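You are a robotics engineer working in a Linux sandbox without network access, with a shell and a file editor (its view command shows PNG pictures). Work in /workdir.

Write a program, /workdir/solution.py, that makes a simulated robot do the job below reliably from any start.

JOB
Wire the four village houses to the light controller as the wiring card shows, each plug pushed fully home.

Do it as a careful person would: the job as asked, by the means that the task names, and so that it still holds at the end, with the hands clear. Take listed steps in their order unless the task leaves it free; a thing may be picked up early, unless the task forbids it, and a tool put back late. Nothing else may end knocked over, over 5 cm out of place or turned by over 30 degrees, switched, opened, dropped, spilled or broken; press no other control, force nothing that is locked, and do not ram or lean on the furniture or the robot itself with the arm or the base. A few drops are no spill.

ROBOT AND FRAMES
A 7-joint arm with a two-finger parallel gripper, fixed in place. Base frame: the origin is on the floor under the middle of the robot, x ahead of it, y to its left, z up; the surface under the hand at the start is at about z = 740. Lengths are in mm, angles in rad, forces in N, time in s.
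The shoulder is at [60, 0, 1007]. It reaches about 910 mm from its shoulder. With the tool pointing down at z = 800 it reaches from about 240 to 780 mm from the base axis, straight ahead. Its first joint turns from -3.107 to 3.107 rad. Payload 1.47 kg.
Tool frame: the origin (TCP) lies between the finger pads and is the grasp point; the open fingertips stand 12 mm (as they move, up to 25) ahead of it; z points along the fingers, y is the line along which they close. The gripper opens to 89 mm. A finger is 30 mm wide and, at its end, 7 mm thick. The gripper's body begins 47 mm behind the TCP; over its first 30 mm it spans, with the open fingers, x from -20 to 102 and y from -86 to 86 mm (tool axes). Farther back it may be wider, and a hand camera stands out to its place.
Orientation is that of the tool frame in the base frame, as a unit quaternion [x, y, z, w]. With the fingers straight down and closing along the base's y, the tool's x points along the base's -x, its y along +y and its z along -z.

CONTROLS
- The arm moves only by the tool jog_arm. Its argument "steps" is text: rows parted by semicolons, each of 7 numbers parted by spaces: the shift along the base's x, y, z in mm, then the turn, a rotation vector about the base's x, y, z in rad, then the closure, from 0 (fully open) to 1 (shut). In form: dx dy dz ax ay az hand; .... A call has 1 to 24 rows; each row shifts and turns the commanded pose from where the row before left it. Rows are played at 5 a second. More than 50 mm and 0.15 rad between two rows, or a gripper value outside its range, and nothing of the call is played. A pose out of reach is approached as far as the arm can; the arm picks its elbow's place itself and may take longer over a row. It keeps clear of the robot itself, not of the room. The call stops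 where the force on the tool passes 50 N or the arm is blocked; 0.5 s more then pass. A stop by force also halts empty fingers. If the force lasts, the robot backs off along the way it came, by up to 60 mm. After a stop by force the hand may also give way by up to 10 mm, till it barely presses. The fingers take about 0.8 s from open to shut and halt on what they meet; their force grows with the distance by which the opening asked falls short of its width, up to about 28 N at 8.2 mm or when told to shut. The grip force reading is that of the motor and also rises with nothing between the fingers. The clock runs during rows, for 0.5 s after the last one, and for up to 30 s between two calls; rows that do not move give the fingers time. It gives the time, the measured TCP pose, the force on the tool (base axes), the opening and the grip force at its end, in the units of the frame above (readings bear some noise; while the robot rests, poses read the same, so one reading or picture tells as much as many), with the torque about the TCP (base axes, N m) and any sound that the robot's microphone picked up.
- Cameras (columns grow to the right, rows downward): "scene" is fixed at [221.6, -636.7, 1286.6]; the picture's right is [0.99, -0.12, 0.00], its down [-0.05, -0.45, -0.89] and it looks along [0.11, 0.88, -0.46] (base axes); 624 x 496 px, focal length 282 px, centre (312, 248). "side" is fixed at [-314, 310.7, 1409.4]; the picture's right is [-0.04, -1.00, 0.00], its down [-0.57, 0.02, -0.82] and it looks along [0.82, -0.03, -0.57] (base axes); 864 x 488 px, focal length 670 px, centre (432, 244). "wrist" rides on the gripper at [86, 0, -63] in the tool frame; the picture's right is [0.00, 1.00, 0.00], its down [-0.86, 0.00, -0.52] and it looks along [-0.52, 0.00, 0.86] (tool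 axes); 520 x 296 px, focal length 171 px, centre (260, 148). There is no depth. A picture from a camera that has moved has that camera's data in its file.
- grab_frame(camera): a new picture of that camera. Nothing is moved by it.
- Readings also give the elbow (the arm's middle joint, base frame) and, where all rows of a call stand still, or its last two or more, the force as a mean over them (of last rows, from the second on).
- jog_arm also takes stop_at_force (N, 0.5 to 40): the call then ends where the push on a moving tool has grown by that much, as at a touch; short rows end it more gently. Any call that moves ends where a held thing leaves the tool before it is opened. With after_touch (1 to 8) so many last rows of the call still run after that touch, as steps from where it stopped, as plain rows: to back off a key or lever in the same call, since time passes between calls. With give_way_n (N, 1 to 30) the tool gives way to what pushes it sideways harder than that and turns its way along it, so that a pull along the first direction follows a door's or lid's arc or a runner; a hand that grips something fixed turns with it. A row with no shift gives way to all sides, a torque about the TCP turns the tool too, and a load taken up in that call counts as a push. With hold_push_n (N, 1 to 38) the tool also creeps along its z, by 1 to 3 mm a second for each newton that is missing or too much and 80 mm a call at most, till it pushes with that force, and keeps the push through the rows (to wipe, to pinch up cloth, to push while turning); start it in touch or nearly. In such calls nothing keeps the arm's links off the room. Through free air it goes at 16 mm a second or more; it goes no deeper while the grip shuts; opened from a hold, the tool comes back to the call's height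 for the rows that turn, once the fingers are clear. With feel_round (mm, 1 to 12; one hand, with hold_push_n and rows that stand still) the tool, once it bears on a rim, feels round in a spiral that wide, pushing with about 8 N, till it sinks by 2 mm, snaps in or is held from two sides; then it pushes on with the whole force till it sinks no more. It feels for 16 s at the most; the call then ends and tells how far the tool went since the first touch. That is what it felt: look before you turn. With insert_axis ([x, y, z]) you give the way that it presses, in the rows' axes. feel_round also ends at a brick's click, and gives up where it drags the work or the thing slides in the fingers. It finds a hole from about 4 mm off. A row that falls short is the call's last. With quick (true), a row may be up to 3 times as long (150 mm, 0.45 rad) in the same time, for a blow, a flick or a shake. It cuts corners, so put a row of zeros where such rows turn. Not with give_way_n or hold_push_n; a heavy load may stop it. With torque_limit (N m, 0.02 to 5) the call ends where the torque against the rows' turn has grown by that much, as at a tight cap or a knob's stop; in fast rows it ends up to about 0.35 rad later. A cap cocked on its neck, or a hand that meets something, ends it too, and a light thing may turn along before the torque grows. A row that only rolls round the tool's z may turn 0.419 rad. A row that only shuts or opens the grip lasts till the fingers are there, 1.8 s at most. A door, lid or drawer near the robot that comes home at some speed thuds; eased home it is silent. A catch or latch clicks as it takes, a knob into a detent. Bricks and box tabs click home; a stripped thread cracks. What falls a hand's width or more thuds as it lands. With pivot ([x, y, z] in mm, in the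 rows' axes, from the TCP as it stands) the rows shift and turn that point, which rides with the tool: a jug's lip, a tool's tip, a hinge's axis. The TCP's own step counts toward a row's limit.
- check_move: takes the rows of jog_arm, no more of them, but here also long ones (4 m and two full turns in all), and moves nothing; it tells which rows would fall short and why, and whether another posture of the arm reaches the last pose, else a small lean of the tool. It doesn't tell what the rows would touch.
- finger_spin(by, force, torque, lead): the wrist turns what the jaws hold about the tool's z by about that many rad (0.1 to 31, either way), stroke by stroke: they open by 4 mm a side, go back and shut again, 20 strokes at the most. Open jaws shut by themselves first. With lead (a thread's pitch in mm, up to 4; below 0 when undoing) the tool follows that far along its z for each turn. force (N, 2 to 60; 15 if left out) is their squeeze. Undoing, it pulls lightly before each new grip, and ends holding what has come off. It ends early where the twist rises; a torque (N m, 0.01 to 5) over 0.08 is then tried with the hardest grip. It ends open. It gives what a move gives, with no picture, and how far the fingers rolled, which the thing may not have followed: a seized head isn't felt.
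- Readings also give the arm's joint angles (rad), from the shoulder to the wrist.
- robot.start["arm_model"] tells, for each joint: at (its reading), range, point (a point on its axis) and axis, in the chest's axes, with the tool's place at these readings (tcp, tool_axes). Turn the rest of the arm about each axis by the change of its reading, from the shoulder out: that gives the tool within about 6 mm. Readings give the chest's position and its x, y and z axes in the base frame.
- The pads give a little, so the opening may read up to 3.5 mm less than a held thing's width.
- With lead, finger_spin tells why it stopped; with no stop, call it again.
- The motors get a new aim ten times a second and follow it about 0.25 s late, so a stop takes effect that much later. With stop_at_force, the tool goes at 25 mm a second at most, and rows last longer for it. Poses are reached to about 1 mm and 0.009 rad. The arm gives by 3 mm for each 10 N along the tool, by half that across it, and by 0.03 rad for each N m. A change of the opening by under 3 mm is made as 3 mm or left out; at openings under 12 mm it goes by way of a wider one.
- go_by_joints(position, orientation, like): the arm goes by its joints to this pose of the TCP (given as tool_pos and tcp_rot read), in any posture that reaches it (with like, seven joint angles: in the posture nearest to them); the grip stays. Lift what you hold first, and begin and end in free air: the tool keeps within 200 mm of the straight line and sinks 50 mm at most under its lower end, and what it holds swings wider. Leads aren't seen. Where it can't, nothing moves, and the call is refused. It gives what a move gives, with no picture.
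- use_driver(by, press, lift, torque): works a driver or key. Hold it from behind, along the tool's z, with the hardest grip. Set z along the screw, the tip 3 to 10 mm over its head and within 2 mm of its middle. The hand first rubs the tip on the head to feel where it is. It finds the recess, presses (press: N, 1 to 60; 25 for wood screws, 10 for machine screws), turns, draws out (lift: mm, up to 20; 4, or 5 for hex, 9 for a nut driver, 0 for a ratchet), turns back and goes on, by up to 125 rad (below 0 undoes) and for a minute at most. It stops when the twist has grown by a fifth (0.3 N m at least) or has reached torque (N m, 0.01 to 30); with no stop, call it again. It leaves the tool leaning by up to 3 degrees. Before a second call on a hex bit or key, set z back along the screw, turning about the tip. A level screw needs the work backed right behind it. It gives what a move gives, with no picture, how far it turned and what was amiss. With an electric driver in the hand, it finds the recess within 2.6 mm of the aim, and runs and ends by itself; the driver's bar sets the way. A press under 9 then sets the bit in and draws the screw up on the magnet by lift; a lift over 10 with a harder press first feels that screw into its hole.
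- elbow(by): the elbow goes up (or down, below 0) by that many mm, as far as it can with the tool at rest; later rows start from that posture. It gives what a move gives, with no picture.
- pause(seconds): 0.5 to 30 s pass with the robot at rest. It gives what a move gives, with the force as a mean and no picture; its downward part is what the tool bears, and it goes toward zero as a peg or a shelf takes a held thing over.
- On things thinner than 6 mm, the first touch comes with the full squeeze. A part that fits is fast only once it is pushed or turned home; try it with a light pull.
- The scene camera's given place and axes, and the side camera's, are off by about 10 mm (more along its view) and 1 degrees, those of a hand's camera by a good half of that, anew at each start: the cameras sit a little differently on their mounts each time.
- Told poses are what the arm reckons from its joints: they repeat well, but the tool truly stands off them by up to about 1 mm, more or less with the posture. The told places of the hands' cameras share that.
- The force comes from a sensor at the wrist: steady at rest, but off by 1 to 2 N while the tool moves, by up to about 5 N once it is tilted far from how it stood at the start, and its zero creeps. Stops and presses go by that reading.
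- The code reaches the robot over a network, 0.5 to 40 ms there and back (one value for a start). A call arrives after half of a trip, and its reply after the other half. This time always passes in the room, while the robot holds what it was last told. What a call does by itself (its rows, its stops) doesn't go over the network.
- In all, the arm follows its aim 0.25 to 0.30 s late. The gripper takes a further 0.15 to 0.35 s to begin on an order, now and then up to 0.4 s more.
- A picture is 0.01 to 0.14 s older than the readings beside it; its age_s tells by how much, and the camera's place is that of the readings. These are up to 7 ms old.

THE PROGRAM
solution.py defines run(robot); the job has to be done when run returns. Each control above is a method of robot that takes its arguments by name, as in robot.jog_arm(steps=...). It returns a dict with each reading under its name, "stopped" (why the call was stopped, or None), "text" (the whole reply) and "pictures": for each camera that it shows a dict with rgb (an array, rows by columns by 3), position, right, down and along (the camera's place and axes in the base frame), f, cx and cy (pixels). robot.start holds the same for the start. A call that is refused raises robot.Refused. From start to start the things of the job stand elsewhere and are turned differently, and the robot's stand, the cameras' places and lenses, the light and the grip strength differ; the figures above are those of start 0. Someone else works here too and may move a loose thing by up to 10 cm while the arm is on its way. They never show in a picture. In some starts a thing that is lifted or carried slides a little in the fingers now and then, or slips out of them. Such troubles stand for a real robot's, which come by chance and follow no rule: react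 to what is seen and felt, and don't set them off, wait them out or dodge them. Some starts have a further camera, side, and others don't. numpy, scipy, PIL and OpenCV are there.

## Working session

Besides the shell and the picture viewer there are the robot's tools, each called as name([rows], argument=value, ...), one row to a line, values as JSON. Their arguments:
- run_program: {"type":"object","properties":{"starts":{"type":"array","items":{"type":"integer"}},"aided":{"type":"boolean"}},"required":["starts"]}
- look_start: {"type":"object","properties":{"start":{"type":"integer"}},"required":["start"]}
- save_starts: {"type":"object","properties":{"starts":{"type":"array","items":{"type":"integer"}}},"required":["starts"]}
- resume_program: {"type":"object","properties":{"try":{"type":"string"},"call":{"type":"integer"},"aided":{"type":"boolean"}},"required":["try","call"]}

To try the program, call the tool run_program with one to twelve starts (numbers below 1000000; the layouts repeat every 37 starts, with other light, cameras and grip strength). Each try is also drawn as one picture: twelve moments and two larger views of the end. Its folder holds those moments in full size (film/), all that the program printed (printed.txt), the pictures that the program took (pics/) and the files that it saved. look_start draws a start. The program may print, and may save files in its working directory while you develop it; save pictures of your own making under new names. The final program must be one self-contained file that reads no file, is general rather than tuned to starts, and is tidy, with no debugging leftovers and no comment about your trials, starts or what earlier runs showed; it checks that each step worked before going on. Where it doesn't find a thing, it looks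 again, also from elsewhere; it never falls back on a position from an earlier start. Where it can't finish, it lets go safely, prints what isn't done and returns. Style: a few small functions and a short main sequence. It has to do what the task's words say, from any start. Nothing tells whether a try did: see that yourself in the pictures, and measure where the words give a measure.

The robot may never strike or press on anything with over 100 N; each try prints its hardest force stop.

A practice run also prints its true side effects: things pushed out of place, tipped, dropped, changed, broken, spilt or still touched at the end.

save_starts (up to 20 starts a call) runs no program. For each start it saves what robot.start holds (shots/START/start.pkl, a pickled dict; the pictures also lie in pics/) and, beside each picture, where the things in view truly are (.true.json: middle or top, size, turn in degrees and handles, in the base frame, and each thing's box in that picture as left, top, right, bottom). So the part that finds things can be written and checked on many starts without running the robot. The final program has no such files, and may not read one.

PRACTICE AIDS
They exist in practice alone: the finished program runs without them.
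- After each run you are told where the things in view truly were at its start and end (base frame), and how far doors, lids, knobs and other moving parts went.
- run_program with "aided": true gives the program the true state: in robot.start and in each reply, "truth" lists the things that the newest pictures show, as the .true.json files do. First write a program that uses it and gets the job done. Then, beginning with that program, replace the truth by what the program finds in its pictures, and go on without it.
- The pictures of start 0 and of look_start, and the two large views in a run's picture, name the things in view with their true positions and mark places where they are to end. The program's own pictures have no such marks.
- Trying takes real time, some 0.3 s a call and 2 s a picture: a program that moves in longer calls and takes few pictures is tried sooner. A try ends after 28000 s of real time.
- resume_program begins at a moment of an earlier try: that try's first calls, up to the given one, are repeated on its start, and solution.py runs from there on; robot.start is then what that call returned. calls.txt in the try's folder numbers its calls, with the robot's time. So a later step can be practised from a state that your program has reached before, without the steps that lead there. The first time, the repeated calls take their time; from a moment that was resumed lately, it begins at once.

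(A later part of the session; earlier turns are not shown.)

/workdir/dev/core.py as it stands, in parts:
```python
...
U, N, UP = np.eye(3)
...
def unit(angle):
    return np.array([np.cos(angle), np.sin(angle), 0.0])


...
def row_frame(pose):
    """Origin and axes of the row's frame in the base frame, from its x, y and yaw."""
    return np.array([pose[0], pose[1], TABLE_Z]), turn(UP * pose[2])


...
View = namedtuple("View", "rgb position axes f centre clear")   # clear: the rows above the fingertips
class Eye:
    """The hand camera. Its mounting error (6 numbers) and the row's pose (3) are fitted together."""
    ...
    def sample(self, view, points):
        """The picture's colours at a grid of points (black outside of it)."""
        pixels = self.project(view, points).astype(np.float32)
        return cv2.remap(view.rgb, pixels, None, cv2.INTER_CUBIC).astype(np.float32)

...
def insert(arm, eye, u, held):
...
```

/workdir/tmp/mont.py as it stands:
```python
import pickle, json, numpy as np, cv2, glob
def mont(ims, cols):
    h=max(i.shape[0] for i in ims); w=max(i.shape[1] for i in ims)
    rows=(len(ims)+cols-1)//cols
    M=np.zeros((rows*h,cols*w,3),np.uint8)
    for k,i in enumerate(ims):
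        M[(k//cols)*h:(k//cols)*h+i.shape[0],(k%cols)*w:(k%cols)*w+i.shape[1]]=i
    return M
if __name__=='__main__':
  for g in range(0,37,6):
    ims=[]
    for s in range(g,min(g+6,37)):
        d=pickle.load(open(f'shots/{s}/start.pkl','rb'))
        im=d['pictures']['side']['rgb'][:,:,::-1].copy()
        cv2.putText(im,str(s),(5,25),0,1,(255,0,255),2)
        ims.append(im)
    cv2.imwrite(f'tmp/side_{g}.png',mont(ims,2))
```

run_program(starts=[57], aided=true)

```text
start 57: the program ran to its end; ended at 135 s after 90 calls; force stops 0; side effects: none; picture: runs/014_start57/film.png
truly, at the start (base frame, mm): white lead middle [103.0, 449.0, 742.0]; white plug middle [181.0, 318.0, 746.0], turned 39.0 degrees; white plug middle [216.0, 346.0, 746.0], turned 39.0 degrees; green lead middle [422.0, 119.0, 742.0]; green plug middle [283.0, 181.0, 746.0], turned 58.0 degrees; green plug middle [306.0, 219.0, 746.0], turned 58.0 degrees; red lead middle [188.0, 430.0, 742.0]; red plug middle [288.0, 310.0, 746.0], turned 67.0 degrees; red plug middle [305.0, 351.0, 746.0], turned 67.0 degrees; blue lead middle [542.0, 168.0, 742.0]; blue plug middle [406.0, 235.0, 746.0], turned 55.0 degrees; blue plug middle [431.0, 272.0, 746.0], turned 55.0 degrees
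truly, at the end (base frame, mm): white lead middle [103.0, 449.0, 742.0]; white plug middle [181.0, 318.0, 746.0], turned 39.0 degrees; white plug middle [216.0, 346.0, 746.0], turned 39.0 degrees; green lead middle [422.0, 119.0, 742.0]; green plug middle [283.0, 181.0, 746.0], turned 58.0 degrees; green plug middle [306.0, 219.0, 746.0], turned 58.0 degrees; red lead middle [188.0, 430.0, 742.0]; red plug middle [288.0, 310.0, 746.0], turned 67.0 degrees; red plug middle [305.0, 351.0, 746.0], turned 67.0 degrees; blue lead middle [542.0, 168.0, 742.0]; blue plug middle [406.0, 235.0, 746.0], turned 55.0 degrees; blue plug middle [431.0, 272.0, 746.0], turned 55.0 degrees; wiring card middle [555.0, 622.0, 917.0], turned -42.0 degrees
open 24 hd 0.0 u -278 -> [-277.9  -37.8   35.1] F [-0.1 -0.6  1. ] M [0.1, 0.01, 0.01] False
open 24 hd 0.0 u -163 -> [-163.3  -38.3   34.5] F [-0.2 -0.5  0.8] M [0.04, -0.04, 0.0] False
open 24 hd 0.0 u -40 -> [-40.2 -41.7  34.9] F [-0.3 -0.4  0.5] M [0.06, -0.04, 0.0] False
open 16 hd 0.0 u -278 -> [-277.6  -34.5   35.1] F [ 0.1 -0.4  1.2] M [0.06, 0.01, 0.0] False
open 24 hd 0.8 u -278 -> [-278.1  -29.3   34. ] F [ 0.1 -0.4  0.8] M [0.04, 0.02, 0.0] False
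open 24 hd 0.8 u -40 -> [-40.5 -31.3  34.5] F [-0.3 -0.6  1.1] M [0.06, 0.0, 0.0] False
open 24 hd 1.2 u -240 -> [-239.7  -23.5   33.7] F [ 0.3 -0.6  0.9] M [-0.02, 0.02, 0.0] False
real s 98 calls 90
```

```bash
cd /workdir && python3 - <<'E'
import sys,glob,cv2,numpy as np; sys.path.insert(0,'/workdir/tmp')
from mont import mont
r='runs/013_start57/'
a=[cv2.resize(cv2.imread(f)[150:250,205:305],None,fx=2,fy=2,interpolation=cv2.INTER_CUBIC) for f in sorted(glob.glob(r+'0*_inhand.png'))]
b=[cv2.resize(cv2.imread(f)[150:250,205:305],None,fx=2,fy=2,interpolation=cv2.INTER_CUBIC) for f in sorted(glob.glob(r+'0*_front.png'))]
c=[]
for f in sorted(glob.glob(r+'0*_close.png'))[:7]:
    im=cv2.imread(f); y=int(np.argwhere((im==[0,255,255]).all(2))[:,0].mean()); im=cv2.copyMakeBorder(im,40,40,0,0,0)[y+7:y+73,37:103]
    c.append(cv2.resize(im,None,fx=3,fy=3,interpolation=cv2.INTER_NEAREST))
cv2.imwrite('tmp/a.png',mont(a+b+c,7))
E
```

```text
(no output)
```

View /workdir/tmp/a.png

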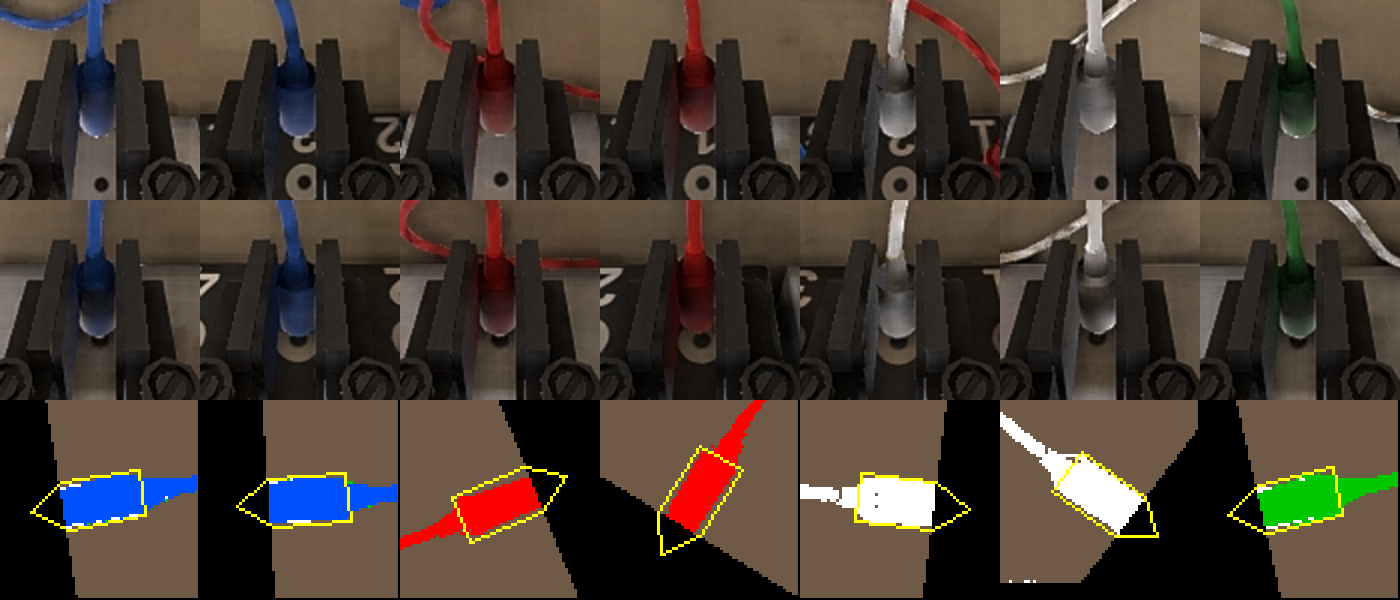

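```bash
cd /workdir && cat > tmp/c1.py <<'E'
import sys,pickle,glob; sys.path.insert(0,'/workdir/dev'); sys.path.insert(0,'/workdir/tmp')
from core import *
from mont import mont
ims=[]
lean=float(sys.argv[1]); off=float(sys.argv[2])
for f in sorted(glob.glob('runs/01[12]*/data.pkl')):
    d=pickle.load(open(f,'rb'))
    eye=Eye.__new__(Eye); eye.fit=d['fit']; o,A=row_frame(eye.fit[6:])
    T=[t for TT in d['truth'] for t in TT if t['name']=='wiring card']
    if not T: continue
    t=T[-1]; c=(np.array(t['centre'])-o)@A; yaw=np.radians(t['yaw'])-eye.fit[8]
    print(f[14:-9],c,'%.1f'%np.degrees(yaw),t['size'])
    xs=np.arange(-230,230,1.0); hs=np.arange(370,90,-1.0)
    pts=np.r_[c[:2],0]+xs[None,:,None]*unit(yaw)+hs[:,None,None]*UP+(off+lean*(hs[:,None,None]-240))*unit(yaw+np.pi/2)
    im=np.ascontiguousarray(eye.sample(View(*d['card'],0),pts).clip(0,255).astype(np.uint8)[:,:,::-1])
    for x in range(30,460,50): im[:6,x]=(255,0,255); im[-6:,x]=(255,0,255)
    for y in range(20,280,50): im[y,:6]=(255,0,255); im[y,-6:]=(255,0,255)
    ims.append(im)
cv2.imwrite('tmp/a.png',mont(ims[:9],3))
E
python3 tmp/c1.py 0.27 0
```

```text
39 [ 69.9 242.4 177. ] -3.2 [420.0, 192.0, 354.0]
42 [-58.6 277.1 177. ] -1.8 [420.0, 192.0, 354.0]
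48 [ 14.3 256.9 177. ] 6.9 [420.0, 192.0, 354.0]
45 [-61.9 269.6 177. ] -4.3 [420.0, 192.0, 354.0]
52 [-27.3 249.5 177. ] -5.6 [420.0, 192.0, 354.0]
57 [-125.8  243.4  177. ] 2.7 [420.0, 192.0, 354.0]
60 [ 93.2 246.4 177. ] -5.0 [420.0, 192.0, 354.0]
62 [-58.9 257.5 177. ] -0.9 [420.0, 192.0, 354.0]
63 [116.1 244.2 177. ] 2.2 [420.0, 192.0, 354.0]
67 [-84.9 254.1 177. ] 3.2 [420.0, 192.0, 354.0]
72 [ 12.1 295.2 177. ] 1.1 [420.0, 192.0, 354.0]
```

View /workdir/tmp/a.png

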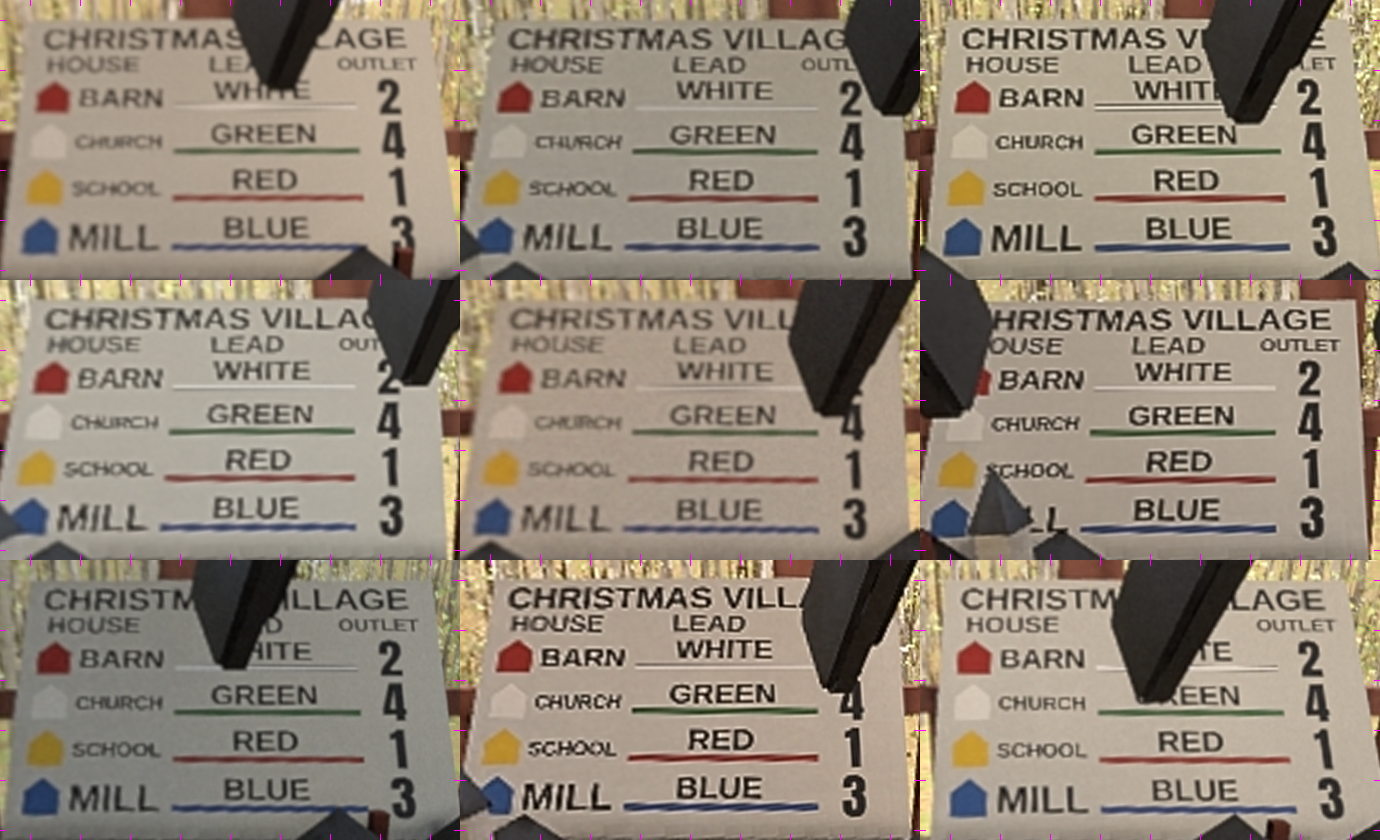

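```bash
cd /workdir && python3 tmp/c1.py 0.47 -10 >/dev/null && python3 - <<'E'
import cv2,numpy as np
im=cv2.imread('/workdir/tmp/a.png').astype(np.float32)
t=np.array([im[r*280:(r+1)*280,c*460:(c+1)*460] for r in range(3) for c in range(3)])
t/=np.median(t[:,60:240,60:400],axis=(1,2),keepdims=True)
m=(np.median(t,0)*190).clip(0,255).astype(np.uint8)
m=cv2.resize(m,None,fx=2.5,fy=2.5,interpolation=cv2.INTER_CUBIC)
for x in range(-220,221,20):
    X=int((x+230.5)*2.5); m[::6,X]=(255,0,255); cv2.putText(m,str(x),(X-14,12),0,.38,(255,0,0),1)
for h in range(100,361,20):
    Y=int((370.5-h)*2.5); m[Y,::6]=(255,0,255); cv2.putText(m,str(h),(0,Y+4),0,.38,(255,0,0),1)
cv2.imwrite('/workdir/tmp/a.png',m)
E
```

```text
(no output)
```

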